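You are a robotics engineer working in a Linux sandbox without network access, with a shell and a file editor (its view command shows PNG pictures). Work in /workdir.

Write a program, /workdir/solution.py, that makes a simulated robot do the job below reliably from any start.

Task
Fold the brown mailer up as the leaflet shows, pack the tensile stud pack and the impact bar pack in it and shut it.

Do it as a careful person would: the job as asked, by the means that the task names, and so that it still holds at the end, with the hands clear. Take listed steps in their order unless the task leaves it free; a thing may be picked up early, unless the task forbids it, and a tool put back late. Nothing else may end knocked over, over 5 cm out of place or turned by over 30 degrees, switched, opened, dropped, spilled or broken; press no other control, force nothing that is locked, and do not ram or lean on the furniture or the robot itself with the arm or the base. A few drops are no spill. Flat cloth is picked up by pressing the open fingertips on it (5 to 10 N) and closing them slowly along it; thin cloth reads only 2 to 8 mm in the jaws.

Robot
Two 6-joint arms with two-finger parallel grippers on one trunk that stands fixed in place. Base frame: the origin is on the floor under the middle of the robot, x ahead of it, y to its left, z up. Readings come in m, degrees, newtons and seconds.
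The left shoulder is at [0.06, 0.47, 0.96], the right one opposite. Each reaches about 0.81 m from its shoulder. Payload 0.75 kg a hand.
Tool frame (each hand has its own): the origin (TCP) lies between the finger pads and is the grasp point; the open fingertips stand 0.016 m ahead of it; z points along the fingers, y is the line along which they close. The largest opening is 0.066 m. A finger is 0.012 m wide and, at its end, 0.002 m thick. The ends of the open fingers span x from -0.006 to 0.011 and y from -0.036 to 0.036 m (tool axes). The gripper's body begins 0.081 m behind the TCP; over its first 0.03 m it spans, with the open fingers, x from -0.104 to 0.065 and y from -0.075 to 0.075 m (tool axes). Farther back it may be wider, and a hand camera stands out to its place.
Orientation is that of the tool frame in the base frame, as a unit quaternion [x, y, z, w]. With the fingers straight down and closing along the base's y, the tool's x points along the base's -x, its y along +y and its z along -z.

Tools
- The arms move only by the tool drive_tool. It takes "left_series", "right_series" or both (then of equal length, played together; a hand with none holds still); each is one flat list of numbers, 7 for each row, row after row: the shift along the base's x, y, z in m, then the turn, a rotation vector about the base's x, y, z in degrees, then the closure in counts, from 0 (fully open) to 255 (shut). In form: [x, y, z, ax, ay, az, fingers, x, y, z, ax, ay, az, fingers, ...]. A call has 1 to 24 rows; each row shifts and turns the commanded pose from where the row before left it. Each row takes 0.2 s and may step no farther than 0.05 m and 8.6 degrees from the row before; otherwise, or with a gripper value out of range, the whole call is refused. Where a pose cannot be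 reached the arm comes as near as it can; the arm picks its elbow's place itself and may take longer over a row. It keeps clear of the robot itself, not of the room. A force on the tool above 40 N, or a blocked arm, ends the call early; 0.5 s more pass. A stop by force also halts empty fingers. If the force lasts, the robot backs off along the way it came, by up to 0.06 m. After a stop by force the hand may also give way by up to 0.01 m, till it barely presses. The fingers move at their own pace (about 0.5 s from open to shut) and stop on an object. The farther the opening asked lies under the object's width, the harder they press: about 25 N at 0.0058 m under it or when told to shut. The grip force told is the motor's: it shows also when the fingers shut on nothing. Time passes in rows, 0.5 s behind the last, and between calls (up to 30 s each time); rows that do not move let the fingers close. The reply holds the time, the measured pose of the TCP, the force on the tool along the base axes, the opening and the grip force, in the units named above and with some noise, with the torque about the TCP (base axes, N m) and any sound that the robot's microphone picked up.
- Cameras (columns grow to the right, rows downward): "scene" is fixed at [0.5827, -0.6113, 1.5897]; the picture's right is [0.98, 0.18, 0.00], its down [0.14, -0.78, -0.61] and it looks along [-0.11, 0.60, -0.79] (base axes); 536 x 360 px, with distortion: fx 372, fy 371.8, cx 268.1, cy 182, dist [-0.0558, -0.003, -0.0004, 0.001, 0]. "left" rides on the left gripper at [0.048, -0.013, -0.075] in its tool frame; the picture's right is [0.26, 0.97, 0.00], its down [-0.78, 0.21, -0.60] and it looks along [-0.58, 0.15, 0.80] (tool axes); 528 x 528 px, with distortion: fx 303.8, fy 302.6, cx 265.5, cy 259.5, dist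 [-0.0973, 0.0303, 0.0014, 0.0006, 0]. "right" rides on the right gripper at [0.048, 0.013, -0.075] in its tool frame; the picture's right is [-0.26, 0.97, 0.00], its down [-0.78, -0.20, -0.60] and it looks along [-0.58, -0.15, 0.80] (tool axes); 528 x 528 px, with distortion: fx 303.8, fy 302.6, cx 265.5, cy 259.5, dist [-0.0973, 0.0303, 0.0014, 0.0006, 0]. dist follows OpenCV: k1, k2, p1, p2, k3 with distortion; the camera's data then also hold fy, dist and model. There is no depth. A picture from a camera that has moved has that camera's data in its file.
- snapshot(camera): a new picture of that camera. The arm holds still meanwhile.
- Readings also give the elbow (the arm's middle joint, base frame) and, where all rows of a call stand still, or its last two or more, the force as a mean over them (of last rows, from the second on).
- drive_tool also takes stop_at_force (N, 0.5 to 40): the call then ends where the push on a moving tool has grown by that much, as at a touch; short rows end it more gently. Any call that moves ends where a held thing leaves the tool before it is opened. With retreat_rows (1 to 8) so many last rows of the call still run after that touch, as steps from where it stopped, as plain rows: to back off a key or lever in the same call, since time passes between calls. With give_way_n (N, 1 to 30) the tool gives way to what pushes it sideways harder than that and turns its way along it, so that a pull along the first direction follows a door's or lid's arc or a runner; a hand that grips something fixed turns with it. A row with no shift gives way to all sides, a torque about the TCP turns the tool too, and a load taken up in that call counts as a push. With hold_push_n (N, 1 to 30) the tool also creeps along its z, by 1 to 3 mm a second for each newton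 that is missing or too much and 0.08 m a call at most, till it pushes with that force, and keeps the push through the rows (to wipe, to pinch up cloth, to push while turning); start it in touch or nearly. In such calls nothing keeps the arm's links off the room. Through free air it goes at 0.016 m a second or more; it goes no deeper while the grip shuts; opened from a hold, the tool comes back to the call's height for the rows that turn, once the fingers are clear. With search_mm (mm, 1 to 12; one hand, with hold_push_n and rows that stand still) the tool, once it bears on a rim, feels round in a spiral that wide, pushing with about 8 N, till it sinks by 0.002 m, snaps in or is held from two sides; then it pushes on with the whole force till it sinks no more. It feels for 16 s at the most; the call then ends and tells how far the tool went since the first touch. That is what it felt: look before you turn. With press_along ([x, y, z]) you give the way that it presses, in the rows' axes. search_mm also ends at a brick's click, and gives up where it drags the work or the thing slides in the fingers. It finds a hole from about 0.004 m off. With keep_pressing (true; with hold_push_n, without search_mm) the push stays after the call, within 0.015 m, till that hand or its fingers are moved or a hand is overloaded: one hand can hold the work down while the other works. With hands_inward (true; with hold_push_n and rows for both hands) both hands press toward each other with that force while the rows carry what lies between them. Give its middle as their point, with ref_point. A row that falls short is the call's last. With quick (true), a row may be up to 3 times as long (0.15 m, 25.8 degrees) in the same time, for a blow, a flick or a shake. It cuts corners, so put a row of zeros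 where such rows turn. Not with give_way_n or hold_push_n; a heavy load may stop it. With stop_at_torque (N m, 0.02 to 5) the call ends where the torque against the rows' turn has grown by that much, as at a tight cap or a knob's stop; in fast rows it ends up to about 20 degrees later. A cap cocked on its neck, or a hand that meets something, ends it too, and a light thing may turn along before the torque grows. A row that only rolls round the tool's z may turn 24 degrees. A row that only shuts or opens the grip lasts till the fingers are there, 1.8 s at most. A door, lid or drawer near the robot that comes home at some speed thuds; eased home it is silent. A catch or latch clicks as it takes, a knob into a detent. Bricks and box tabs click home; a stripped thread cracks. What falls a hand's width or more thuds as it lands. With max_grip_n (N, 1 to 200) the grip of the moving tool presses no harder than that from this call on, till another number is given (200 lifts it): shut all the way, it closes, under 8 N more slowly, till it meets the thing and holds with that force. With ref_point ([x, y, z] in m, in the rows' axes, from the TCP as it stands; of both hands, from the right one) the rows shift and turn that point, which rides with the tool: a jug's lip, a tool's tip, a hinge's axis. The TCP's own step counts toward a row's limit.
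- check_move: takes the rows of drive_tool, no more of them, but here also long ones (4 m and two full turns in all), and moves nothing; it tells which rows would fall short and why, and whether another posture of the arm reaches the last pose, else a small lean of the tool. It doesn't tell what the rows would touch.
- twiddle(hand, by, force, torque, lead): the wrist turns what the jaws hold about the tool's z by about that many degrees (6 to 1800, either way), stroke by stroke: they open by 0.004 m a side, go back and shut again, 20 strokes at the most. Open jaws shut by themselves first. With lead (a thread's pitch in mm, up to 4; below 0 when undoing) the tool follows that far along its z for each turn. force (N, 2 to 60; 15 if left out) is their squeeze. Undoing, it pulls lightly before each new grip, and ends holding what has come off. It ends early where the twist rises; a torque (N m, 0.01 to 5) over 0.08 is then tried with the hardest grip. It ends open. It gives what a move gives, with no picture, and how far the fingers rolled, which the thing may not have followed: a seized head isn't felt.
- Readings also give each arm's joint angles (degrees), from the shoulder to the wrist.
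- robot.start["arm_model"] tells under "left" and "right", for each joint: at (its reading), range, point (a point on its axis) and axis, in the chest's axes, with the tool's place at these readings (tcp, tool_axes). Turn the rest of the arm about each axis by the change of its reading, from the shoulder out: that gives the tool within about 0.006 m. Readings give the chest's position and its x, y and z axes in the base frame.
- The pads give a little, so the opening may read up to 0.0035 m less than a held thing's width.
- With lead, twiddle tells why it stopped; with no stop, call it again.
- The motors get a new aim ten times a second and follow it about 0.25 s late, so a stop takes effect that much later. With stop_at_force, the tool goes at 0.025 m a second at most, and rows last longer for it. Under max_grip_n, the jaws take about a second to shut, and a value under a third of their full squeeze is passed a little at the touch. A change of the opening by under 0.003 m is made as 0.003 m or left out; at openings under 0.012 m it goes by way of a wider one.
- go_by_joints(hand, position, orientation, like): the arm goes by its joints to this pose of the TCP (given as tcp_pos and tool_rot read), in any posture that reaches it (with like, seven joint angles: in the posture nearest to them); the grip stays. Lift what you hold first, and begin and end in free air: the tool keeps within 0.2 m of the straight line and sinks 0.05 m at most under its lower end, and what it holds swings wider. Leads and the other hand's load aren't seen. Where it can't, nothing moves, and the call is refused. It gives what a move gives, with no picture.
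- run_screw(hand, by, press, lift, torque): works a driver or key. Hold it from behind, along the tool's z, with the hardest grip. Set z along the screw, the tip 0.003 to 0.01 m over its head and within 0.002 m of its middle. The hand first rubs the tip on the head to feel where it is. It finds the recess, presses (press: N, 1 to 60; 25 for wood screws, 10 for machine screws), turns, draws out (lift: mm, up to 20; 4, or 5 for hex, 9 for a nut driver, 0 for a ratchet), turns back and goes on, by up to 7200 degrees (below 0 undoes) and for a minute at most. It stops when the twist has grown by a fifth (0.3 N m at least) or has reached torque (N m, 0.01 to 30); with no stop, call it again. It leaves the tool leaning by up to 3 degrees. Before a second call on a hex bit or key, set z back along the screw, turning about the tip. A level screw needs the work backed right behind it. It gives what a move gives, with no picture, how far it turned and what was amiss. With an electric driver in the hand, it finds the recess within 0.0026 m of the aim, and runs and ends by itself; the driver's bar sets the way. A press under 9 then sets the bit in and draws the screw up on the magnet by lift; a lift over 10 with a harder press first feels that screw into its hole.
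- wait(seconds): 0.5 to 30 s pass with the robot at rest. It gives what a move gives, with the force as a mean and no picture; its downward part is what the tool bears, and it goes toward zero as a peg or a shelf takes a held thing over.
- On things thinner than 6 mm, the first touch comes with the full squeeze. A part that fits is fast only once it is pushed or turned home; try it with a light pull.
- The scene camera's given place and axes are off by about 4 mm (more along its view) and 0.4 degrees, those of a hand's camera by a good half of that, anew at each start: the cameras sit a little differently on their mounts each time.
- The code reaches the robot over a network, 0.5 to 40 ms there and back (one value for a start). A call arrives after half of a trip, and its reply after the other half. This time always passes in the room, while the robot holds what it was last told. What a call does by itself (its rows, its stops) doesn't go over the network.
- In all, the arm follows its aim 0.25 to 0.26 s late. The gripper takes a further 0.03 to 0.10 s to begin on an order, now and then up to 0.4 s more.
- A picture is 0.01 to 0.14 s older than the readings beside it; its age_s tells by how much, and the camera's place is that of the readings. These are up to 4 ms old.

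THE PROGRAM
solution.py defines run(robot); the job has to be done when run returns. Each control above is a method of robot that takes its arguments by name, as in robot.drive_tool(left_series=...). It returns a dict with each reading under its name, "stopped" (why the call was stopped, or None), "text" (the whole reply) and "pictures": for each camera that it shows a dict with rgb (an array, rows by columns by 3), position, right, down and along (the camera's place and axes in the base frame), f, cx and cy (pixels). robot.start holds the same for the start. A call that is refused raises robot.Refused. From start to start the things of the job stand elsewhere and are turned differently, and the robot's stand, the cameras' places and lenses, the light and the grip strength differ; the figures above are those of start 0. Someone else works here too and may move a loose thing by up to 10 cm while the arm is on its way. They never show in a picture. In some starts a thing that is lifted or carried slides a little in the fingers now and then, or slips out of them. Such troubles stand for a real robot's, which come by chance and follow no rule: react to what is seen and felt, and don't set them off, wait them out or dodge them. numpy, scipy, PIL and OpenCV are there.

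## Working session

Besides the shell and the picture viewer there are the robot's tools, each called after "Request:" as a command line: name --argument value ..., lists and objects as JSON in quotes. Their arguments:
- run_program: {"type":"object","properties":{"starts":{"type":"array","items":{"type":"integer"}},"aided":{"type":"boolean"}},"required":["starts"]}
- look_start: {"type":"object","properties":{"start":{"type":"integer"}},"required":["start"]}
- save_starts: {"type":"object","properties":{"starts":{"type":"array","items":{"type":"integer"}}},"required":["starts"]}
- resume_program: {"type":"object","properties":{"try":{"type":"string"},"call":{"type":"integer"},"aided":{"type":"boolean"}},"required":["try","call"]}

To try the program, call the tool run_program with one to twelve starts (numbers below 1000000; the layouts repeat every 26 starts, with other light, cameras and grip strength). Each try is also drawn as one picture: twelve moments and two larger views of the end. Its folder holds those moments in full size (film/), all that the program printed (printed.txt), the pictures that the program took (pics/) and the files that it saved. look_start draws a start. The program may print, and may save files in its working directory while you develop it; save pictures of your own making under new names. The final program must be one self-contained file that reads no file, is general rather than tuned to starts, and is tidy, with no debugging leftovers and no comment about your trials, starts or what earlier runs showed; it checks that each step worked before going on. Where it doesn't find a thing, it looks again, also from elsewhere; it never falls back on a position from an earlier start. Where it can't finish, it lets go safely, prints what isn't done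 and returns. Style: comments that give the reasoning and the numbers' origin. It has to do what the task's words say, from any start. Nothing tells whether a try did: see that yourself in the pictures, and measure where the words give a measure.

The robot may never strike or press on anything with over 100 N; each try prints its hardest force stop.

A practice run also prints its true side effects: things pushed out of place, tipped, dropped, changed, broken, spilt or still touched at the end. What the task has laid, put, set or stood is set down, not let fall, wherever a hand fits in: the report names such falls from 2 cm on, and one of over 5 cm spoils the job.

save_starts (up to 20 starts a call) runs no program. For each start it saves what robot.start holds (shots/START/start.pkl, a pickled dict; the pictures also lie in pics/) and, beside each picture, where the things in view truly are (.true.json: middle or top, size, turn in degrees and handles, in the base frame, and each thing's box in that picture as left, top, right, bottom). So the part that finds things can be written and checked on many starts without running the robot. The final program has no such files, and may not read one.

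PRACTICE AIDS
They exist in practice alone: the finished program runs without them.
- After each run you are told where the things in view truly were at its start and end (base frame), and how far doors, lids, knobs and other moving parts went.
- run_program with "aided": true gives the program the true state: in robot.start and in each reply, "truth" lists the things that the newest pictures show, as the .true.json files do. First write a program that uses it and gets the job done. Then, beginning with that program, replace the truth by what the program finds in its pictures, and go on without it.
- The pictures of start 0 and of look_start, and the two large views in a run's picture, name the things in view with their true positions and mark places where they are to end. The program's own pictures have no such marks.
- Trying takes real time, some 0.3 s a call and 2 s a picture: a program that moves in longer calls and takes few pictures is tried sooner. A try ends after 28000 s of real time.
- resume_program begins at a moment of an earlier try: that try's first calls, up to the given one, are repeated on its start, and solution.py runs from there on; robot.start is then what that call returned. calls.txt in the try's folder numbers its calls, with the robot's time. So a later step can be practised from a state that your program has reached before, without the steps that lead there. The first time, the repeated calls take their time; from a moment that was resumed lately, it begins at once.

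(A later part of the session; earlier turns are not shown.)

```bash
cd /workdir && sed -n 1,200p dev/ops.py
```

```text
V=lambda *a:np.array(a,float); O=np.zeros(3); I4=np.eye(4)
def face(ang,name,u,v,off=THICK/2):
    """point on a panel's outer face, and the direction that folds it; u,v are the flat blank's coordinates"""
    T=panel_poses(I4,ang)[name]; return ap(T,[u,v,-off]),T[:3,2]
def low_corner(R,y):
    C=np.array([(x,y,16.) for x in(0,9.5)]); z=C@R[2]; return C[z<z.min()+.3].mean(0)
SIDES=[(d,f) for d in range(-45,46,9) for f in(1,-1)]; SIDECOST=np.array([(d/30)**2 for d,f in SIDES])
def jaws(p,out,lean,w,face=.5,low=False,**k):
    """jaws along out; face>0: the outer finger's pad, face<0: the inner finger's back"""
    R=[tilted(out,lean,d,f) for d,f in SIDES]; y=[f*np.sign(face)*(w/2+abs(face)) for d,f in SIDES]
    return At(p,R,w,[low_corner(r,v) if low else (4.5,v,16) for r,v in zip(R,y)],cost=SIDECOST,**k)
def volume(b,h,W): return swept(b.A[h],[(w.T,w.w) for w in W])
def ear_way(b,name,top=152,r=43):
    sx=1 if name[-1]=='R' else -1; sy=1 if name[0]=='b' else -1; f0=b.ang[name]
    def at(t,gap=0,**k):
        ang={name:t}; p,n=face({**b.ang,**ang},name,sx*(94.9+r),sy*(61.5+np.interp(t,(40,100),(20,26))))
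        return At(p-n*gap,n=n,ang=ang,f=n*1.4*(gap==0),cost=(over(ANY[:,:,2]@n,.2,1)/.25)**2*(t<75 and gap==0)+(over(ANY[:,:,2]@n,-.1,1)/.08)**2*(gap>0),**k)
    g=14+.3*max(-f0,0); return [at(f0,g,back=60),at(f0,g,back=25),at(f0,g)]+[at(t,touch=(name,)) for t in np.r_[np.linspace(f0+12,top-6,8),top]]
def pinch_way(b,name,G,states,away,back=(65,35),w=36,between=()):
    """the hand rides on a panel through these hinge states; G holds the grasps (point, direction, cost) in the flat blank"""
    R=np.array([frame((*z,0),EZ*f) for p,z,c in G for f in(1,-1)]); P=np.repeat([(*p,0) for p,z,c in G],2,0); C=np.repeat([c for p,z,c in G],2)
    def at(ang,d=O,**k): T=panel_poses(I4,{**b.ang,**ang})[name]; return At(ap(T,P)+d,T[:3,:3]@R,ang=ang,cost=C/len(states),skip=(name,),touch=between,B=ang.get('B'),**k)
    return [at(states[0],back=d,w=w) for d in(*back,0)]+[at(a,w=0) for a in states]+[at(states[-1],V(*e),back=d,w=14) for d,e in away]
def wing_way(b,k,l0,end=48):
    sx=1 if k=='R' else -1; w0=b.ang['wing'+k]
    G=[((sx*(87+r),120.6+u),(-sx*np.sin(np.radians(g)),-np.cos(np.radians(g))),((g-12)/15)**2+((r-32)/5)**2) for r,u in((28,83),(33,81),(38,79)) for g in range(0,50,5)]
    S=[(l0,w0),((l0-2)/2,w0),(-2,w0),(-2,15),(-2,30),(-1,45),(0,60),(0,75),(2,93),(14,93),(26,92),(38,91),(end,91)]
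    return pinch_way(b,'wing'+k,G,[dict(lid=l,wingL=t,wingR=t) for l,t in S],((0,O),(28,O),(32,(sx*35,0,10)),(32,(sx*45,0,60))))
def lid_way(b,x,u,angles,f=3,gap=12):
    def at(t,g=0,**k):
        ang={'lid':t}; p,n=face({**b.ang,**ang},'lid',x,120.6+u); return At(p-n*g,n=n,ang=ang,f=n*f*(g==0),cost=(1+ANY[:,:,2]@-n)*6,**k)
    return [at(angles[0],gap,back=50),at(angles[0],gap)]+[at(t,touch=('lid','tuck')) for t in angles]
def backstop_way(b,x=-5):
    """shut fingers behind the back wall: their flank overhangs its upper edge"""
    R=ANY[ANY[:,2,2]<-np.cos(np.radians(46))]; C=R@(CORNERS-TIP).T; D=R@np.array([(u,v,-1) for u in(-.42,.27) for v in(-.39,.39)]).T; z=40
    y=np.minimum(C[:,1],C[:,1]+D[:,1]*(59-z-C[:,2])/np.maximum(D[:,2],.2)).min(1); p=np.c_[x+0*y,62.9-y,z+0*y]
    return [At(p+d,R,cost=((y+10)/5)**2,touch=t) for d,t in(((0,14,60),()),((0,12,0),()),((0,-2.5,0),('back','lid')))]
def tuck_way(b,k,top=92):
    sx=1 if k=='R' else -1; l0=b.ang['lid']; t0=b.ang['tuck']; l1=l0 if l0<56 else 36
    G=[((sx*67,240.1+r),(-sx*np.cos(np.radians(g)),-np.sin(np.radians(g))),((r-27)/5)**2+(g/20)**2) for r in(23,27,31) for g in range(-15,36,5)]
    return pinch_way(b,'tuck',G,[dict(lid=l,tuck=t) for l,t in np.linspace((l0,t0),(l1,top),7)]+[dict(lid=l,tuck=t) for l,t in(((l1+min(l0,50))/2,top-18),(min(l0,50+6*(l0<56)),top-36))],((0,O),(28,O),(45,(0,0,10)),(45,(0,-10,60))),w=22)
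def corner_way(b,sx,d=28,w=42,x=0):
    """open jaws across the lid's front corner: one finger on the tuck, one over the lid"""
    l0,t0=b.ang['lid'],b.ang['tuck']; S=[(a,f) for a in range(0,41,5) for f in(1,-1)]
    def at(l,t,g,off=0,**k):
        ang=dict(lid=l,tuck=t); A={**b.ang,**ang}; p,n=face(A,'tuck',x,240.1+d,1.4+off); q,m=face(A,'lid',x,240.1,1.4+g); h=(p-q)@m; y=(-h*m+np.sqrt(w*w-h*h)*np.cross(EX,m)*-1*-1*np.sign(np.cross(EX,m)[1]))/w
        z=np.cross(EX,y); z*=np.sign(z@m); R=[frame(z-sx*EX*np.tan(np.radians(a)),y*f) for a,f in S]
        pt=[(4.5 if a==0 else 9.5*(r[:,0]@z>0),-f*w/2,16) for r,(a,f) in zip(R,S)]
        return At(p,R,w,pt,ang=ang,cost=[(a/25)**2 for a,f in S],f=(n*np.interp(t-t0,[0,45],[0,4])+m*np.interp(l-l0,[3,15],[0,3]))*(off==0),skip=('lid','tuck'),**k)
    return [at(l0,t0,10,8,back=50),at(l0,t0,10,8)]+[at(l0+dl,t,g) for dl,t,g in((0,t0+10,8),(1,(t0+104)/2+5,6),(2,104,4),(2,118,2))]+[at(max(l,l0+3),t,0) for l,t in((58,119),(62,119),(66,117),(70,112),(73,108),(74,105))]
def hold_way(b,spots,lean=45,f=20,**k):
    tilt=np.degrees(np.arccos(-ANY[:,2,2])); i=tilt<lean+1
    R=np.tile(ANY[i],(len(spots),1,1)); p=np.repeat([(x,y,1.4) for x,y,*_ in spots],i.sum(),0); c=np.concatenate([(tilt[i]/30)**2+sum(s[2:]) for s in spots])
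    return [At(p,R,n=-EZ,cost=c,back=z,f=-EZ*f*(z==0),**k) for z in(70,30,0)]
class Edge:
    """a free edge of the flat blank: its point e, outward direction, the hinge that it turns about, the lift's angle and forces"""
    def __init__(s,e,out,c,axis,top,fn,ft,names,fade=((25,50),(1,.6))): s.insist=names==('front',) and top<45; s.fade=fade; s.e=V(*e,-1.4); s.out=out; s.c=V(*c,-1.4); s.axis=axis; s.top=top; s.fn=fn; s.ft=ft; s.names=names
    def X(s,t,shift=O): return about(s.c+shift,s.axis*t)
LID=('back','lid','tuck','wingL','wingR')
def back_edge(ft=6.2,top=39): return Edge((-112,224.8),hor(109.6),(0,66),EX,top,1.8,ft,LID,((28,39),(1,.9)))
def front_edge(x,top=51): return Edge((x,-120.4),-EY,(0,-61.5),-EX,top,3.4,10,('front',))
def side_edge(k):
    sx=1 if k=='R' else -1; return Edge((sx*221.7,0),sx*EX,(sx*157.4,0),-sx*EY,51,2.2,9,('outer'+k,'top'+k,'inner'+k))
def pry_way(E):
    J=lambda p,**k:jaws(p,E.out,8,66,1,True,skip=E.names,**k)
    return [J(E.e+E.out*9+EZ*70),J(E.e+E.out*9+EZ*9),J(E.e+E.out*9),J(ap(E.X(E.top),E.e))]
OVER=((139,6),(144,9))
def press_force(t,f,out,down): return unit(arc(O,1-down,t+90,out)-down*EZ)*f
def front_way(b,x,t0):
    c=V(x,-61.5,0); out=-EY; e=arc(c,58.9,t0,out,off=1.4); p=V(x,e[1]-6,max(e[2]-9,2)); J=lambda p,l,w,t,**k:jaws(p,out,l,w,.5,True,ang={'front':t},skip=('front',),**k)
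    S=[J(p+EZ*70,14,62,t0),J(p,14,62,t0)]
    for t,l,w,m,d in((t0+5,15,62,9,0),(35,17,60,9,0),(50,20,56,9,0),(65,20,50,10,.2),(80,20,44,11,.5),(95,20,36,12.5,.6),(110,20,28,14,.6),(122,18,20,15,.6),(133,15,14,15.5,.5)):
        t=max(t,t0+5)
        S.append(J(arc(c-EX*max(t-80,0)/7,58.9,t,out,off=1.4)-arc(O,m,max(90-l,t),out),l,w,t,f=arc(O,np.interp(t,[30,110],[3.6,5.2]),max(t,40)+90,out)-arc(O,5*d,t,out)-EX*2*d))
    S+=[J(arc(c-EX*8,44,t,out,off=1.4),14,14,t,f=press_force(t,f,out,.5)) for t,f in OVER]
    for k in S: k.cost=((np.degrees(np.arcsin(-k.R[:,0,2]))-32)/30)**2
    return S
def wing_edge(back,lid):
    """the far edge of the left wing and its level outward direction"""
    E=back_edge(); return ap(panel_poses(I4,dict(back=back,lid=lid))['wingL'],E.e),unit(E.out*(np.cos(np.radians(back+lid)),1,0))
def heave_way(b0,l0,lean=38):
    def J(t,d,m,off=O,**k):
        e,out=wing_edge(t,l0+d); th=t+l0+d; l=lean-np.interp(th,(55,100),(0,15))
        return jaws(e-arc(O,m,max(90-l,th),out)+off,out,l,66,.5,True,ang=dict(back=t,lid=l0+d),touch=('wingL',),**k)
    e,out=wing_edge(b0,l0); m=min(14,e[2]+.5); top=min(84,94-l0); S=[J(b0,0,m,out*9+EZ*70),J(b0,0,m,out*9),J(b0,0,m,-out*1.5)]
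    for t in np.linspace(b0+6,top,8):
        d=min(t-b0,10); th=t+l0+d; S.append(J(t,d,np.interp(th,(15,45,85),(m,max(m-2,9),15)),f=arc(O,d*.15,th+90,EY)))
    return S
def back_way(b,ang):
    x=-35; c=V(x,61.5,0); b0,l0=ang['back'],ang['lid']
    J=lambda p,l,t,d,o=EY,**k:jaws(p,o,l,0,-2,True,ang={'back':t,'lid':l0+d},touch=LID,**k)
    def edge(t,d,off=O,**k):
        e,out=wing_edge(t,l0+d); th=t+l0+d; l=np.interp(th,[30,60,95],[24,26,35]); return J(e-arc(O,17,max(110-l,th),out)+off,l,t,d,out,**k)
    S=[edge(b0,0,EY*10+EZ*70),edge(b0,0,EY*10)]; top=max(78-l0,b0+4)
    for u in(.25,.5,.75,1): t=b0+(top-b0)*u; S.append(edge(t,9*u,f=arc(O,1.5*u,t+l0+100,EY)))
    for t,l in(((top+88)/2,43),(88,45)):
        d=min(6,102-t-l0); S.append(J(ap(panel_poses(I4,dict(back=t,lid=l0+d))['lid'],(x-30,120.6+(41 if t==88 else 60),-1.4)),l,t,d,f=-EY*2.5))
    S+=[J(arc(c,49,t,EY,off=1.4),l,t,d-l0,f=arc(O,f,t+90,EY)) for t,l,d,f in((92,45,0,4.5),(105,45,0,5),(120,44,-5,6.5),(132,42,-22,9))]
    S+=[J(arc(c,49,t,EY,off=1.4),42,t,104-t-l0,f=press_force(t,f+3,EY,.5)) for t,f in OVER]
    return S+[jaws(c+p,EY,l,0,-2,True,skip=LID) for p,l in(((0,-25,45),42),((0,5,52),45),((-20,30,110),40),((-60,30,190),30))]
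HULL=np.array([c[:3]+c[3:]*u for c in BOXES for u in np.ndindex(5,5,5) for u in[np.array(u)/2-1] if (abs(u)==1).sum()>1],np.float32)
def lid_stop(at):
    """how well the hand stops the lid while the back wall goes over"""
    P=HULL@np.swapaxes(at.R,1,2).astype(np.float32)+(at.T[:,None,:3,3]-arc((0,61.5,0),59.1,144,EY)).astype(np.float32); d=np.hypot(P[...,1],P[...,2]); a=np.degrees(np.arctan2(P[...,2],P[...,1])); x=abs(P[...,0])
    wide=np.where((x<np.where(d<120,145,92))&(d<185),a,150).min(1); a=np.where((x<80)&(d<165),a,150); i=a.argmin(1); k=np.arange(len(i)); a=a[k,i]
    return ((a-104)/5)**2+(over(d[k,i],100,999)/10)**2+(over(a-wide,0,3)/2)**2
class Side:
    """one double side wall as a chain of three hinges"""
    def __init__(s,k): s.k=k; s.sx=1 if k=='R' else -1; s.out=s.sx*EX; s.names=('outer'+k,'top'+k,'inner'+k); s.C=s.out*98.3; s.rolled=dict(zip(s.names,(90.,81.,99.))); s.sprung=dict(zip(s.names,(50.,55.,48.)))
    def at(s,o,t,i,d,off=1.4): return arc(s.C+arc(O,59.1,o,s.out)+arc(O,6.7,o+t,s.out),d,o+t+i,s.out,off=off)
    def tip(s,o,t,i,lean,m): return s.at(o,t,i,57.6)-arc(O,m,max(110-lean,o+t+i),s.out)
    def J(s,p,l,w,face=-2,**k): return jaws(p,s.out,l,w,face,skip=s.names+('fear'+s.k,'bear'+s.k),**k)
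    def lift(s,ang):
        o0,t0,i0=[ang[n] for n in s.names]; out=s.out; p=s.tip(o0,t0,i0,35,15); p[2]=max(p[2],1); S=[s.J(p+out*8+EZ*70,35,0),s.J(p+out*8,35,0),s.J(p,35,0,f=-out*1.5)]
        for o,l,m in((12,38,15),(27,42,16),(45,44,18),(60,42,20),(75,38,22),(90,34,24)):
            S.append(s.J(s.tip(o,t0+8,i0+8,l,m),l,0,f=arc(O,1.4,o+t0+i0+106,out)))
        return S
    def roll(s,ang):
        o0,t0,i0=[ang[n] for n in s.names]; out=s.out; p=s.tip(o0,t0,i0,38,38)+arc(O,15,o0+t0+i0-90,out); S=[s.J(p+arc(O,70,62,out),38,0),s.J(p,38,0)]; i=i0+12
        for o,l,w in((o0+8,38,0),((o0+96)/2,36,0),(88,34,10)): o=min(o,max(o0+8,190-t0-i0)); S.append(s.J(s.tip(o,t0+6,i0+6,l,39),l,w,f=arc(O,2,o+t0+i0+125,out)))
        for t,l,w in((18,32,18),(35,28,26),(55,24,34),(72,20,38)):
            t=min(max(t,t0+6),118-i); S.append(s.J(s.at(92,t,i,18),l,w,f=arc(O,4.5,92+t+i+90+max(60-t,0)/2,out)))
        return S+s.descent()
    def descent(s): return [s.J(s.out*x+EZ*z,l,36,-.1,f=-EZ*f) for x,z,l,f in((72,46,14,4),(69,35,8,3),(67,23,3,2),(66,12,0,0))]
    def reroll(s,ang):
        o0=ang[s.names[0]]; out=s.out; at=lambda o,gap=0:arc(s.C,50,o,out,off=1.4+gap); S=[s.J(at(o0,7)+arc(O,70,56,out),38,54,.5),s.J(at(o0,7),38,54,.5)]
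        return S+[s.J(at(max(o,o0+5)),l,w,.5,f=arc(O,f,o+90,out)) for o,l,w,f in((62,36,52,1.5),(76,28,46,2),(91,20,36,3))]+s.descent()
def brace_way(sx,states):
    """open fingers laid across the sloping corners of both ears of one side, for these angles of the front and back wall, heights above them and forces"""
    out=sx*EX; S=[(l,f) for l in(48,54,60) for f in(1,-1)]; R=np.array([frame(-out*np.sin(np.radians(l))-EZ*np.cos(np.radians(l)),EY*f) for l,f in S])
    pt=[(14.3,0,0) if r[2,0]<0 else (-7.2,0,0) for r in R]; N=('fear'+'LR'[sx>0],'bear'+'LR'[sx>0])
    def at(front,back,up,f):
        a,c=[arc(out*94.9+EY*sy*61.5,48.8,t,sy*EY,off=-44) for sy,t in((-1,front),(1,back))]; d=c-a
        return At((a+c)/2+EZ*up,rot(EX*np.degrees(np.arctan2(d[2],d[1])))@R,min(66,np.linalg.norm(d)-16),pt,cost=[(l-54)**2/36 for l,_ in S],skip=N,f=-EZ*f)
    return [at(*s) for s in states]
def brace(b,o,s,goal=87.3):
    walls=lambda:V(b.ang['front'],b.ang['back']); sx=-1 if o.h=='left' else 1; t=walls()
    W=o.plan(brace_way(sx,[(*t,70,0),(*t,9,0),(*t,0,4),(*t,0,10),(goal,goal,0,10)]),'brace',same=True); o.arrive(W[:2]); o.follow(W[2:4],v=12,hold=2); o.names=('front','back','fearL','bearL'); o.say('on',True)
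    for k in range(4):
        s.look(move=False,loose=dict(front=3.,back=3.)); t=walls(); log('   walls',t.round(1),b.true and (b.true['front'],b.true['back']))
        if abs(t-goal).max()<1.5: break
        n=int(abs(t-goal).max()/3)+1; S=[Way(b,a,W[0].i) for a in brace_way(sx,[(*(t+(goal-t)*u),0,10) for u in np.linspace(0,1,n+1)])]; X=inv(S[0].T)@o.a.goal; dw=o.a.width-S[0].w
        o.go(*[(w.T@X,w.f,np.clip(w.w+dw,0,66)) for w in S[1:]],v=12,hold=3,free=False); b.ang.update(front=goal,back=goal); o.say('braced',True)
class Hand:
    def __init__(s,b,h): s.b=b; s.h=h; s.a=b.A[h]; s.names=()
    def T(s,p,R=None): R=s.R if R is None else R; return s.b.B0@pose(R,np.asarray(p,float)-R@s.a.pt)
    @property
    def p(s): return s.b.tip(s.h)
    @property
    def R(s): return (inv(s.b.B0)@s.a.goal)[:3,:3]
    @property
    def aim(s): return ap(inv(s.b.B0)@s.a.goal,s.a.pt)
    @property
    def F(s): return s.b.B0[:3,:3].T@s.a.force
    @property
    def other(s): return Hand(s.b,OTHER[s.h])
    def go(s,*W,**k): return s.b.go(**{s.h:list(W)},**k)
    def to(s,p,f=None,w=None,v=40,free=False,**k): return s.go((s.T(p),f,w),v=v,free=free,**k)
    def say(s,t,snap=False):
        if snap: s.b.snap('scene')
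        s.b.say(t+f' w={s.a.w:.0f}',*s.names,hands=[s.h])
    def plan(s,S,tag='',**k): return plan(s.b,s.h,S,tag,**k)
    def follow(s,W,v=50,w=30,free=False,loaded=True,**k):
        s.a.pt=W[-1].pt; return s.go(*[(x.T,x.f*loaded,x.w) for x in W],v=v,w=w,free=free,**k)
    def arrive(s,W):
        s.a.pt=W[0].pt; travel(s.b,s.h,W[0].T,W[0].w)
        if len(W)>1: s.follow(W[1:],80,free=True); s.b.settle(s.h)
    def trace(s,W,fmax=10,gain=.8,v=40,w=25,tag='',snap=(),x=O):
        """the load that the model lacks is learnt from the joints' deflection"""
        for i,k in enumerate(W):
            t=k.f+x; t=t*min(1,fmax/(np.linalg.norm(t)+1e-9)); s.a.pt=k.pt
            s.go((k.T,t,k.w),v=v,w=w,free=False); x=t-k.f+gain*(s.F-t)
            if tag: s.say(f'{tag}{i}',i in snap)
        return x
    def leave(s,d=None):
        if s.b.holder and s.b.holder[0]==s.h: s.b.holder=None
        d=-70*s.R[:,2] if d is None else V(*d); goal=s.T(s.aim+d)
        s.go((s.T(s.aim),O,None),s.T(s.aim+unit(d)*15),goal,v=80)
    def home(s): home(s.b,s.h)
    def look(s,**k): look(s.b,[s.h],**k)
    def hold(s,spots,avoid,f=16,extra=(),cost=None,**k):
        S=hold_way(s.b,spots,f=f,**k); o=s.other.a
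        if cost: S[-1].cost=S[-1].cost+cost(S[-1])
        s.press(s.plan(S,'hold',avoid=np.vstack([avoid,swept(o,[(o.goal,o.width)])]),extra=extra,same=True),f)
    def press(s,W,f):
        f*=s.b.ease**.5; s.arrive(W[:2]); glance(s.b,OTHER[s.h]); p=W[-1].p; s.to(p+EZ*6,free=True,v=60); s.b.settle(s.h); s.to(p,v=25); s.to(p,f=-EZ*f,hold=1); s.b.holder=(s.h,f); s.say('hold')
    def dwell(s,t=20): s.b.take(s.b.r.wait(seconds=t))
    def pry(s,W,E):
        """friction lift: open jaws, the outer finger's pad on the edge"""
        E=copy.copy(E); E.ft*=s.b.ease; s.arrive(W[:2]); out=E.out; s.to(E.e+out*9-EZ,f=-EZ*4,v=15,hold=1); s.say('landed')
        if s.p[2]<-4.6: s.to(E.e+out*9+EZ,f=O,v=20); s.to(E.e+out*1.5+EZ,v=20,hold=1); s.to(E.e+out*1.5-EZ,f=-EZ*3,v=15,hold=1); s.say('again')
        s.to(E.e*[1,1,0]+EZ*s.p[2]-out*1.5,f=-out*E.ft-EZ*3,v=15,hold=1)
        for _ in range(3):
            if -s.F@out>E.ft*.6: break
            s.to(s.p-out*2,v=15,hold=1)
        s.say('push'); p=s.p; s.go(*[(s.T(p+EZ*z),-out*E.ft+EZ*f,None) for z,f in((0,-2),(0,-1),(0,0),(.4,.4),(.8,.8))],hold=1,free=False); s.say('eased'); p=s.p*[1,1,0]+p*EZ; X=lambda t:E.X(t,p-E.e)
        s.go(*[(s.T(ap(X(t),p)),X(t)[:3,:3]@(-out*E.ft*np.interp(t,*E.fade)+EZ*E.fn*min(1,t/14)),None) for t in np.linspace(E.top/13,E.top,6)],v=45,free=False); s.say('pry')
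        short=np.degrees(np.linalg.norm(s.aim-s.p)/np.linalg.norm((E.e-E.c)@np.cross(np.eye(3),E.axis)))
        if E.insist and short>4: t=E.top+short; s.go((s.T(ap(X(t),p)),X(t)[:3,:3]@(-out*E.ft*np.interp(t,*E.fade)+EZ*E.fn*1.2),None),v=45,free=False); s.say('more')
        s.go(*[(s.T(ap(X(t),p+out*d)),O,None) for d,t in((3,E.top-5),(12,E.top*.6))],v=25,free=False); s.leave((0,0,60))
```

```bash
cd /workdir && sed -n 200,400p dev/ops.py
```

```text
        s.go(*[(s.T(ap(X(t),p+out*d)),O,None) for d,t in((3,E.top-5),(12,E.top*.6))],v=25,free=False); s.leave((0,0,60))
    def overfold(s,W,name,c,out,r,goal,f):
        """pushes a wall over in steps, each aimed from where the fingertip has got to, and lets the crease set"""
        def angle(): d=s.p-c; return np.degrees(np.arctan2(d[2],d@out))-.7
        t=angle(); force=lambda t,f:press_force(t,f,out,np.interp(t,(108,135),(0,.45)))
        for k in range(20):
            s.say(f'over {t:.1f} f {f:.0f}')
            if t>goal-2.5: break
            u=min(t+(10 if t<125 else 6),goal); k=min(W,key=lambda k:abs(k.ang[name]-u)); s.a.pt=k.pt; s.go((s.T(arc(c,r,u+.7,out),k.R),force(u,f),k.w),v=25,hold=1,free=False); t0,t=t,angle()
            if f>=21 and t<t0+1: break
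            f=min(21,f+np.clip((u-t)*.5,.5,4))
        s.to(s.p,f=force(t,f*.85)); s.dwell(25); s.say(f'held {angle():.1f}')
def pinch(b,h,force=14):
    a=b.A[h]; a.pinching=True; b.grip(h,255,6,max_grip_n=force)
    for _ in range(3):
        if a.squeeze>force*.4: break
        log('  pinch',round(a.w),a.squeeze); b.grip(h,255,3)
def release(b,h,w=14): b.grip(h,cnt(w),3,max_grip_n=200); b.A[h].pinching=False
def attempt(op,*a,**k):
    try: op(*a,**k); return True
    except (Stop,RuntimeError): log('  attempt',*where()); return False
def until(done,op,tries):
    for _ in range(tries):
        if done(): return
        op()
    need(done())
def heave(b,s):
    W=s.plan(heave_way(b.ang['back'],b.ang['lid']),'heave'); s.arrive(W[:2]); ease=0.
    for i,k in enumerate(W[2:]):
        th=k.ang['back']+k.ang['lid']; radial=arc(O,1,th,EY); s.a.pt=k.pt; s.go((s.T(k.p+radial*ease*np.interp(th,(60,90),(1,0)),k.R),k.f,k.w),v=50,free=False); s.say(f'heave {th:.0f} {ease:.1f}')
        ease+=max((s.p-s.aim)@radial-1.5,0)*.8
    b.ang['back']=36; s.follow(W[-2:-7:-1],v=70,loaded=False); s.leave((0,12,60)); s.look(back=(0,60),lid=(-6,50))
def raise_back(b):
    s=Hand(b,'left'); s.names=('back','lid','bearL'); E=back_edge(); lifted=lambda:wing_edge(b.ang['back'],b.ang['lid'])[0][2]>6
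    P=s.plan(pry_way(E),'pry',avoid=(),same=True); H=s.plan(heave_way(6,0),'heave',avoid=()); W=s.plan(back_way(b,dict(back=38,lid=0)),'back',avoid=())
    s.other.hold([(-20+dx,y,abs(dx)/30+(y+40)/25) for dx in(0,30,60) for y in(-48,-32,-16)],volume(b,s.h,P+H+W[:-4]),20,cost=lid_stop,lean=54)
    forces=iter((4,4.7,5.4,6.2))
    def pry(): s.pry(P,back_edge(6.2,20)); s.say('first',True); s.pry(P,back_edge(next(forces))); b.ang.update(back=5,lid=-1); s.look(back=(0,12,1),lid=(-4,20,1))
    until(lifted,pry,4); b.mark('pried'); until(lambda:b.ang['back']>18,lambda:heave(b,s),2); W=s.plan(back_way(b,b.ang),'back')
    s.arrive(W[:2]); s.follow(W[2:6],v=60); s.say('up'); s.follow(W[6:8],v=70); s.say('in'); s.follow(W[8:10],v=70); s.say('wall'); s.follow(W[10:11],v=30); s.overfold(W[10:-4],'back',V(W[-5].p[0],61.5,0),EY,49,146,5)
    b.ang.update(back=83,lid=-12); s.follow(W[-4:-2],v=60); s.follow(W[-2:],v=100,free=True); s.other.leave(); look(b,back=(0,100),lid=(-40,70),bearL=(-20,4),bearR=(-20,4))
def front_plans(b,ways,offsets,ys,same,extra=()):
    """the best of these ways for the right hand, together with a holder as nearly in line with it as there is room"""
    options=[]
    for x,S in ways:
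        W=plan(b,'right',S,avoid=(),same=same,strict=False); c=b.last
        if options and c>min(o[0] for o in options): continue
        H=plan(b,'left',hold_way(b,[(x-dx,y,(dx/35)**2) for dx in offsets for y in ys if abs(x-dx)<90]),avoid=volume(b,'right',W),same=True,strict=False,extra=extra); options.append((c+b.last,x,W,H))
    return min(options,key=lambda o:o[0])
def front_pry(b):
    y={x:ap(inv(b.mat)@b.B0,(x,-120,0))[1] for x in(75,40,-40,-75)}
    ways=[(x,pry_way(front_edge(x))) for x in y]
    for x,S in ways: S[0].cost=S[0].cost*(1 if y[x]<-216 else 8)+25*(y[x]>=-216)
    return front_plans(b,ways,(0,20,40),(-20,10,40),True)
def front_sweep(b,t0): return front_plans(b,[(x,front_way(b,x,t0)) for x in(78,55,32)],(25,42,60,80),(12,28),False,[card(b.B0,{**b.ang,'front':t},('front','fearL')) for t in(60,78,96,114,132,150)])
def loosen_front(b):
    s=Hand(b,'right'); s.names=('front','fearR'); o=s.other; top=51 if plate_gap(pose_row(b.B0),'front')[0]>5 else 36
    c,x,P,H=front_pry(b); log('front pry',round(c),x,H[-1].p.round(),'mat y',ap(inv(b.mat)@b.B0,[x,-120,0])[1].round(),top); need(c<100); o.press(H,20)
    def pry(): s.pry(P,front_edge(x,top)); b.ang['front']=top*.4; s.look(front=(0,30,1))
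    until(lambda:b.ang['front']>7,pry,3); o.leave(); look(b)
def raise_front(b):
    s=Hand(b,'right'); s.names=('front','fearR'); o=s.other
    c,x,W,H=front_sweep(b,b.ang['front']); log('front sweep',round(c),x,H[-1].p.round()); need(c<150); o.press(H,22)
    s.arrive(W[:2]); s.follow(W[2:7]); s.say('up'); s.follow(W[7:-2],v=35); s.follow(W[-2:-1],v=25); s.overfold(W[-4:],'front',V(x-8,-61.5,0),-EY,44,145,8)
    b.ang['front']=85; s.follow(W[-3:-9:-1],loaded=False); s.leave((0,-10,70)); o.leave(); look(b,front=(10,104),fearL=(-24,4),fearR=(-24,4))
def fold_ears(b,k):
    s=Hand(b,'right' if k=='R' else 'left'); sx=1 if k=='R' else -1; N=[n for n in('bear'+k,'fear'+k) if b.ang[n]<75]; W=[]; a0=dict(b.ang)
    for n in N: W+=s.plan(ear_way(b,n),n,avoid=()); b.ang[n]=90
    b.ang=a0; s.other.hold([(-sx*x,0,(x-30)/30) for x in(30,50,70)],volume(b,s.h,W),12)
    for n in N:
        wall=PANELS[n]['parent']; s.names=(n,wall); W=s.plan(ear_way(b,n),n); s.arrive(W[:3]); s.follow(W[3:-3],v=60); s.trace(W[-3:],fmax=4,tag=n); s.dwell()
        b.ang[n]=88; s.follow(W[-2:-7:-1],v=70,loaded=False); s.leave(); ranges={wall:(60,94),n:(-20,110,3)}
        if n==N[-1]: s.other.leave(); look(b,**ranges)
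        else: s.look(**ranges)
def roll_side(b,k):
    s=Hand(b,'right' if k=='R' else 'left'); D=Side(k); o=s.other; out=D.out; s.names=D.names+('front','back'); E=side_edge(k); outer,top,inner=D.names; first=not b.latched
    if not first or b.ang[outer]<28:
        P=s.plan(pry_way(E),'pry',same=True,avoid=()); W=s.plan(D.lift(dict(zip(D.names,(0,2,16)))),'lift',avoid=())
        if not first: W+=s.plan(D.roll(dict(zip(D.names,(42,3,18)))),'roll',avoid=())
        o.hold([(-D.sx*x,0,x/30) for x in(0,25,50,65)],volume(b,s.h,P+W),18)
    def pry(): s.pry(P,E); b.ang.update({top:2,inner:14}); s.look(**{inner:(-2,34)})
    def lift():
        W=s.plan(D.lift(b.ang),'lift'); s.arrive(W[:2]); s.follow(W[2:],v=50); s.say('lift'); b.ang[outer]=42; s.follow(W[-2:-6:-1],loaded=False,v=60); s.leave((30*D.sx,0,60)); s.look(focus=('front','back')*first,**{outer:(0,60),inner:(0,40)})
    until(lambda:D.at(*[b.ang[n] for n in D.names],57.6)[2]>8,pry,5); until(lambda:b.ang[outer]>=28,lift,2)
    if first:
        if b.holder: o.leave()
        brace(b,o,s)
    W=s.plan((D.reroll if b.ang[top]+b.ang[inner]>70 else D.roll)(b.ang),'roll'); s.arrive(W[:2]); s.follow(W[2:-5],v=35,w=15); s.say('top'); s.follow(W[-5:-4],v=25,w=15)
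    if not first: attempt(o.leave)
    s.follow(W[-4:],v=25,w=15); s.say('down')
    b.ang.update(D.rolled); squeeze_side(b,s,D,first)
def squeeze_side(b,s,D,braced=False):
    o=s.other; b.holder=None; s.a.pt=TIP
    if braced: attempt(o.to,o.p+EZ*4,f=O,v=20)
    b.grip(s.h,cnt(4.5),3); s.say('shut')
    for k in range(4):
        b.grip(s.h,cnt(15),2); s.to((*s.p[:2],18),v=30)
        if k==3 or clicked(b): break
        b.grip(s.h,cnt(8),3); s.to((*s.p[:2],3),v=15,hold=1); s.say('slid')
    s.to(s.aim+EZ*6,w=34); s.say('open'); s.leave((0,0,60)); braced and o.leave((0,0,40)); look(b,slack=18,either=(D.rolled,D.sprung),back=(70,94),front=(70,94))
def clicked(b): return b.clicks>=2*len(b.latched)+2
def latch_side(b,k):
    s=Hand(b,'right' if k=='R' else 'left'); D=Side(k); s.names=D.names+('front','back')
    if b.ang[D.names[0]]<80: roll_side(b,k)
    else:
        W=s.plan([D.J(D.out*95+EZ*z,0,38,0.) for z in(95,60,13)],'squeeze',same=True); s.arrive(W[:2]); glance(b,OTHER[s.h]); s.follow(W[2:],v=30); squeeze_side(b,s,D)
    need(b.ang[D.names[0]]>80)
    if not clicked(b):
        for y,f in((0,12),(-30,15),(30,15)):
            R=ANY[ANY[:,2,2]<-.85]; p=D.out*94+EY*y+EZ*60.5; W=s.plan([At(p,R,n=-EZ,back=z,cost=(1+R[:,2,2])*60+R[:,1,0]**2*2,touch=NAMES[1:]*(z==0)) for z in(45,8,0)],'strip',same=True)
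            s.arrive(W[:2]); s.follow(W[2:],v=15); s.to(W[2].p,f=-EZ*f,hold=3); s.say('press'); s.leave((0,0,30))
            if clicked(b): break
        look(b,either=(D.rolled,)+(D.sprung,)*(not clicked(b)),back=(70,94),front=(70,94),lid=(-40,10))
    b.presses+=1
    if clicked(b) or b.presses>2: b.latched.add(k); b.clicks=2*len(b.latched); b.presses=0; b.ang.update({'fear'+k:90.,'bear'+k:90.})
def shift(b,target,n=13):
    B=b.B0; H={h:Hand(b,h) for h in HANDS}; k=int(max(np.linalg.norm(ap(target,(x,0,0))-ap(B,(x,0,0))) for x in(-128,128))/25)+1
    Bs=[interp(B,target,u) for u in np.linspace(0,1,k+1)]; W={}; avoid=()
    for h,sx in(('left',-1),('right',1)):
        spots=[(sx*x,y,abs(x-128)/30+abs(y)/40) for x in(30,70,128,185) for y in(-30,0,30)]; at=lambda X,i:hold_way(b,spots,f=n,B=X)[i]
        W[h]=plan(b,h,[at(B,0),at(B,2),at(Bs[k//2],2),at(target,2),at(target,0)],'shift',avoid=avoid,same=True); avoid=swept(b.A[h],[(w.T,0) for w in W[h][:2]])
    G={}; P={}
    for h,s in H.items():
        s.arrive(W[h][:1]); h=='left' and glance(b,'right'); P[h]=p=W[h][1].p; s.to(p+EZ*6,free=True,v=70); b.settle(h); s.to(p,v=25); s.to(p,f=(0,0,-n),hold=1); G[h]=inv(B)@s.T((*p[:2],s.p[2]))
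    x={h:np.zeros(3) for h in H}
    for X0,X in zip(Bs,Bs[1:]):
        W={}
        for h,s in H.items():
            d=B[:3,:3].T@(ap(X,P[h])-ap(X0,P[h])); f=.35*n*d/max(np.linalg.norm(d),4)+x[h]-EZ*n
            W[h]=[(interp(X0,X,.15)@G[h],f,None),(X@G[h],f,None)]
        b.go(**W,v=40,free=False)
        for h,s in H.items(): x[h]=np.clip(x[h]+.5*(s.F-B[:3,:3].T@s.a.f)*[1,1,0],-2,2)
    b.say('shift')
    for h,s in H.items(): s.a.qd=s.a.q.copy()
    b.go(**{h:[(s.a.goal,(0,0,-n),None),(s.a.goal,(0,0,0),None),s.a.goal@pose(p=[0,0,-15]),s.a.goal@pose(p=[0,0,-70])] for h,s in H.items()},v=80)
    b.B0=target; look(b,slack=30); D=inv(target)@b.B0; log('shifted',D[:2,3],rv(D[:3,:3])[2])
def move_way(b,target):
    """the mailer is taken by its front wall once that stands, else by its lid"""
    states=[dict(B=pose(p=EZ*z)@interp(b.B0,target,u)) for u,z in((0,0),(0,2.5),(.33,2.5),(.67,2.5),(1,2.5),(1,0))]; away=((0,O),(35,O),(70,O))
    if b.ang['front']>65: return pinch_way(b,'front',[((x,-99),(np.sin(np.radians(g)),np.cos(np.radians(g))),(g/30)**2+abs(x)/60) for x in(-55,-28,28,55) for g in range(-50,51,10)],states,away)
    return pinch_way(b,'lid',[((sx*60,226),(-sx*np.sin(np.radians(g)),-np.cos(np.radians(g))),(g/40)**2) for sx in(-1,1) for g in range(-20,81,10)],states,away,(100,60),between=('tuck','wingL','wingR'))
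def plan_move(b,target):
    options=[]
    for u in(1,.66,.4):
        for h in HANDS: X=interp(b.B0,target,u); W=plan(b,h,move_way(b,X),same=True,strict=False,avoid=()); options.append((b.last+40*(1-u),h,W,X,b.low))
        if min(o[0] for o in options)<25: break
    return min(options,key=lambda o:o[0])
def move_box(b,target):
    c,h,W,X,low=plan_move(b,target); log('move',h,round(c),low,X[:2,3].round(),round(yaw_of(X))); need(c<150); s=Hand(b,h); travel(b,OTHER[h],PARK[OTHER[h]])
    s.arrive(W[:2]); glance(b,h); s.follow(W[2:3],80,free=True); b.settle(h); pinch(b,h); s.say('pinched'); s.follow(W[3:9],v=70,w=20,free=True,hold=1); b.B0=X; s.say('moved')
    release(b,h); s.follow(W[10:],v=80,free=True); look(b,slack=20); D=inv(X)@b.B0; log('moved',D[:2,3],rv(D[:3,:3])[2])
def surroundings(b,mat,board):
    b.mat=mat; b.board=board
    b.things={'leaflet':(mat@pose(rot([-25,0,0]),[0,216,0])@pose(p=[0,50,148]),V(300,50,150)),'board':(board@pose(p=-EZ*9),V(75,100,5))}
def need(c):
    if not c: raise Stop()
def where():
    import traceback; return [l.strip().split(', ',1)[-1] for l in traceback.format_exc().split('\n') if ', line' in l or 'Error' in l][1:]
def run(robot):
    try: main(robot)
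    except Exception: log('STOPPED',*where())
```

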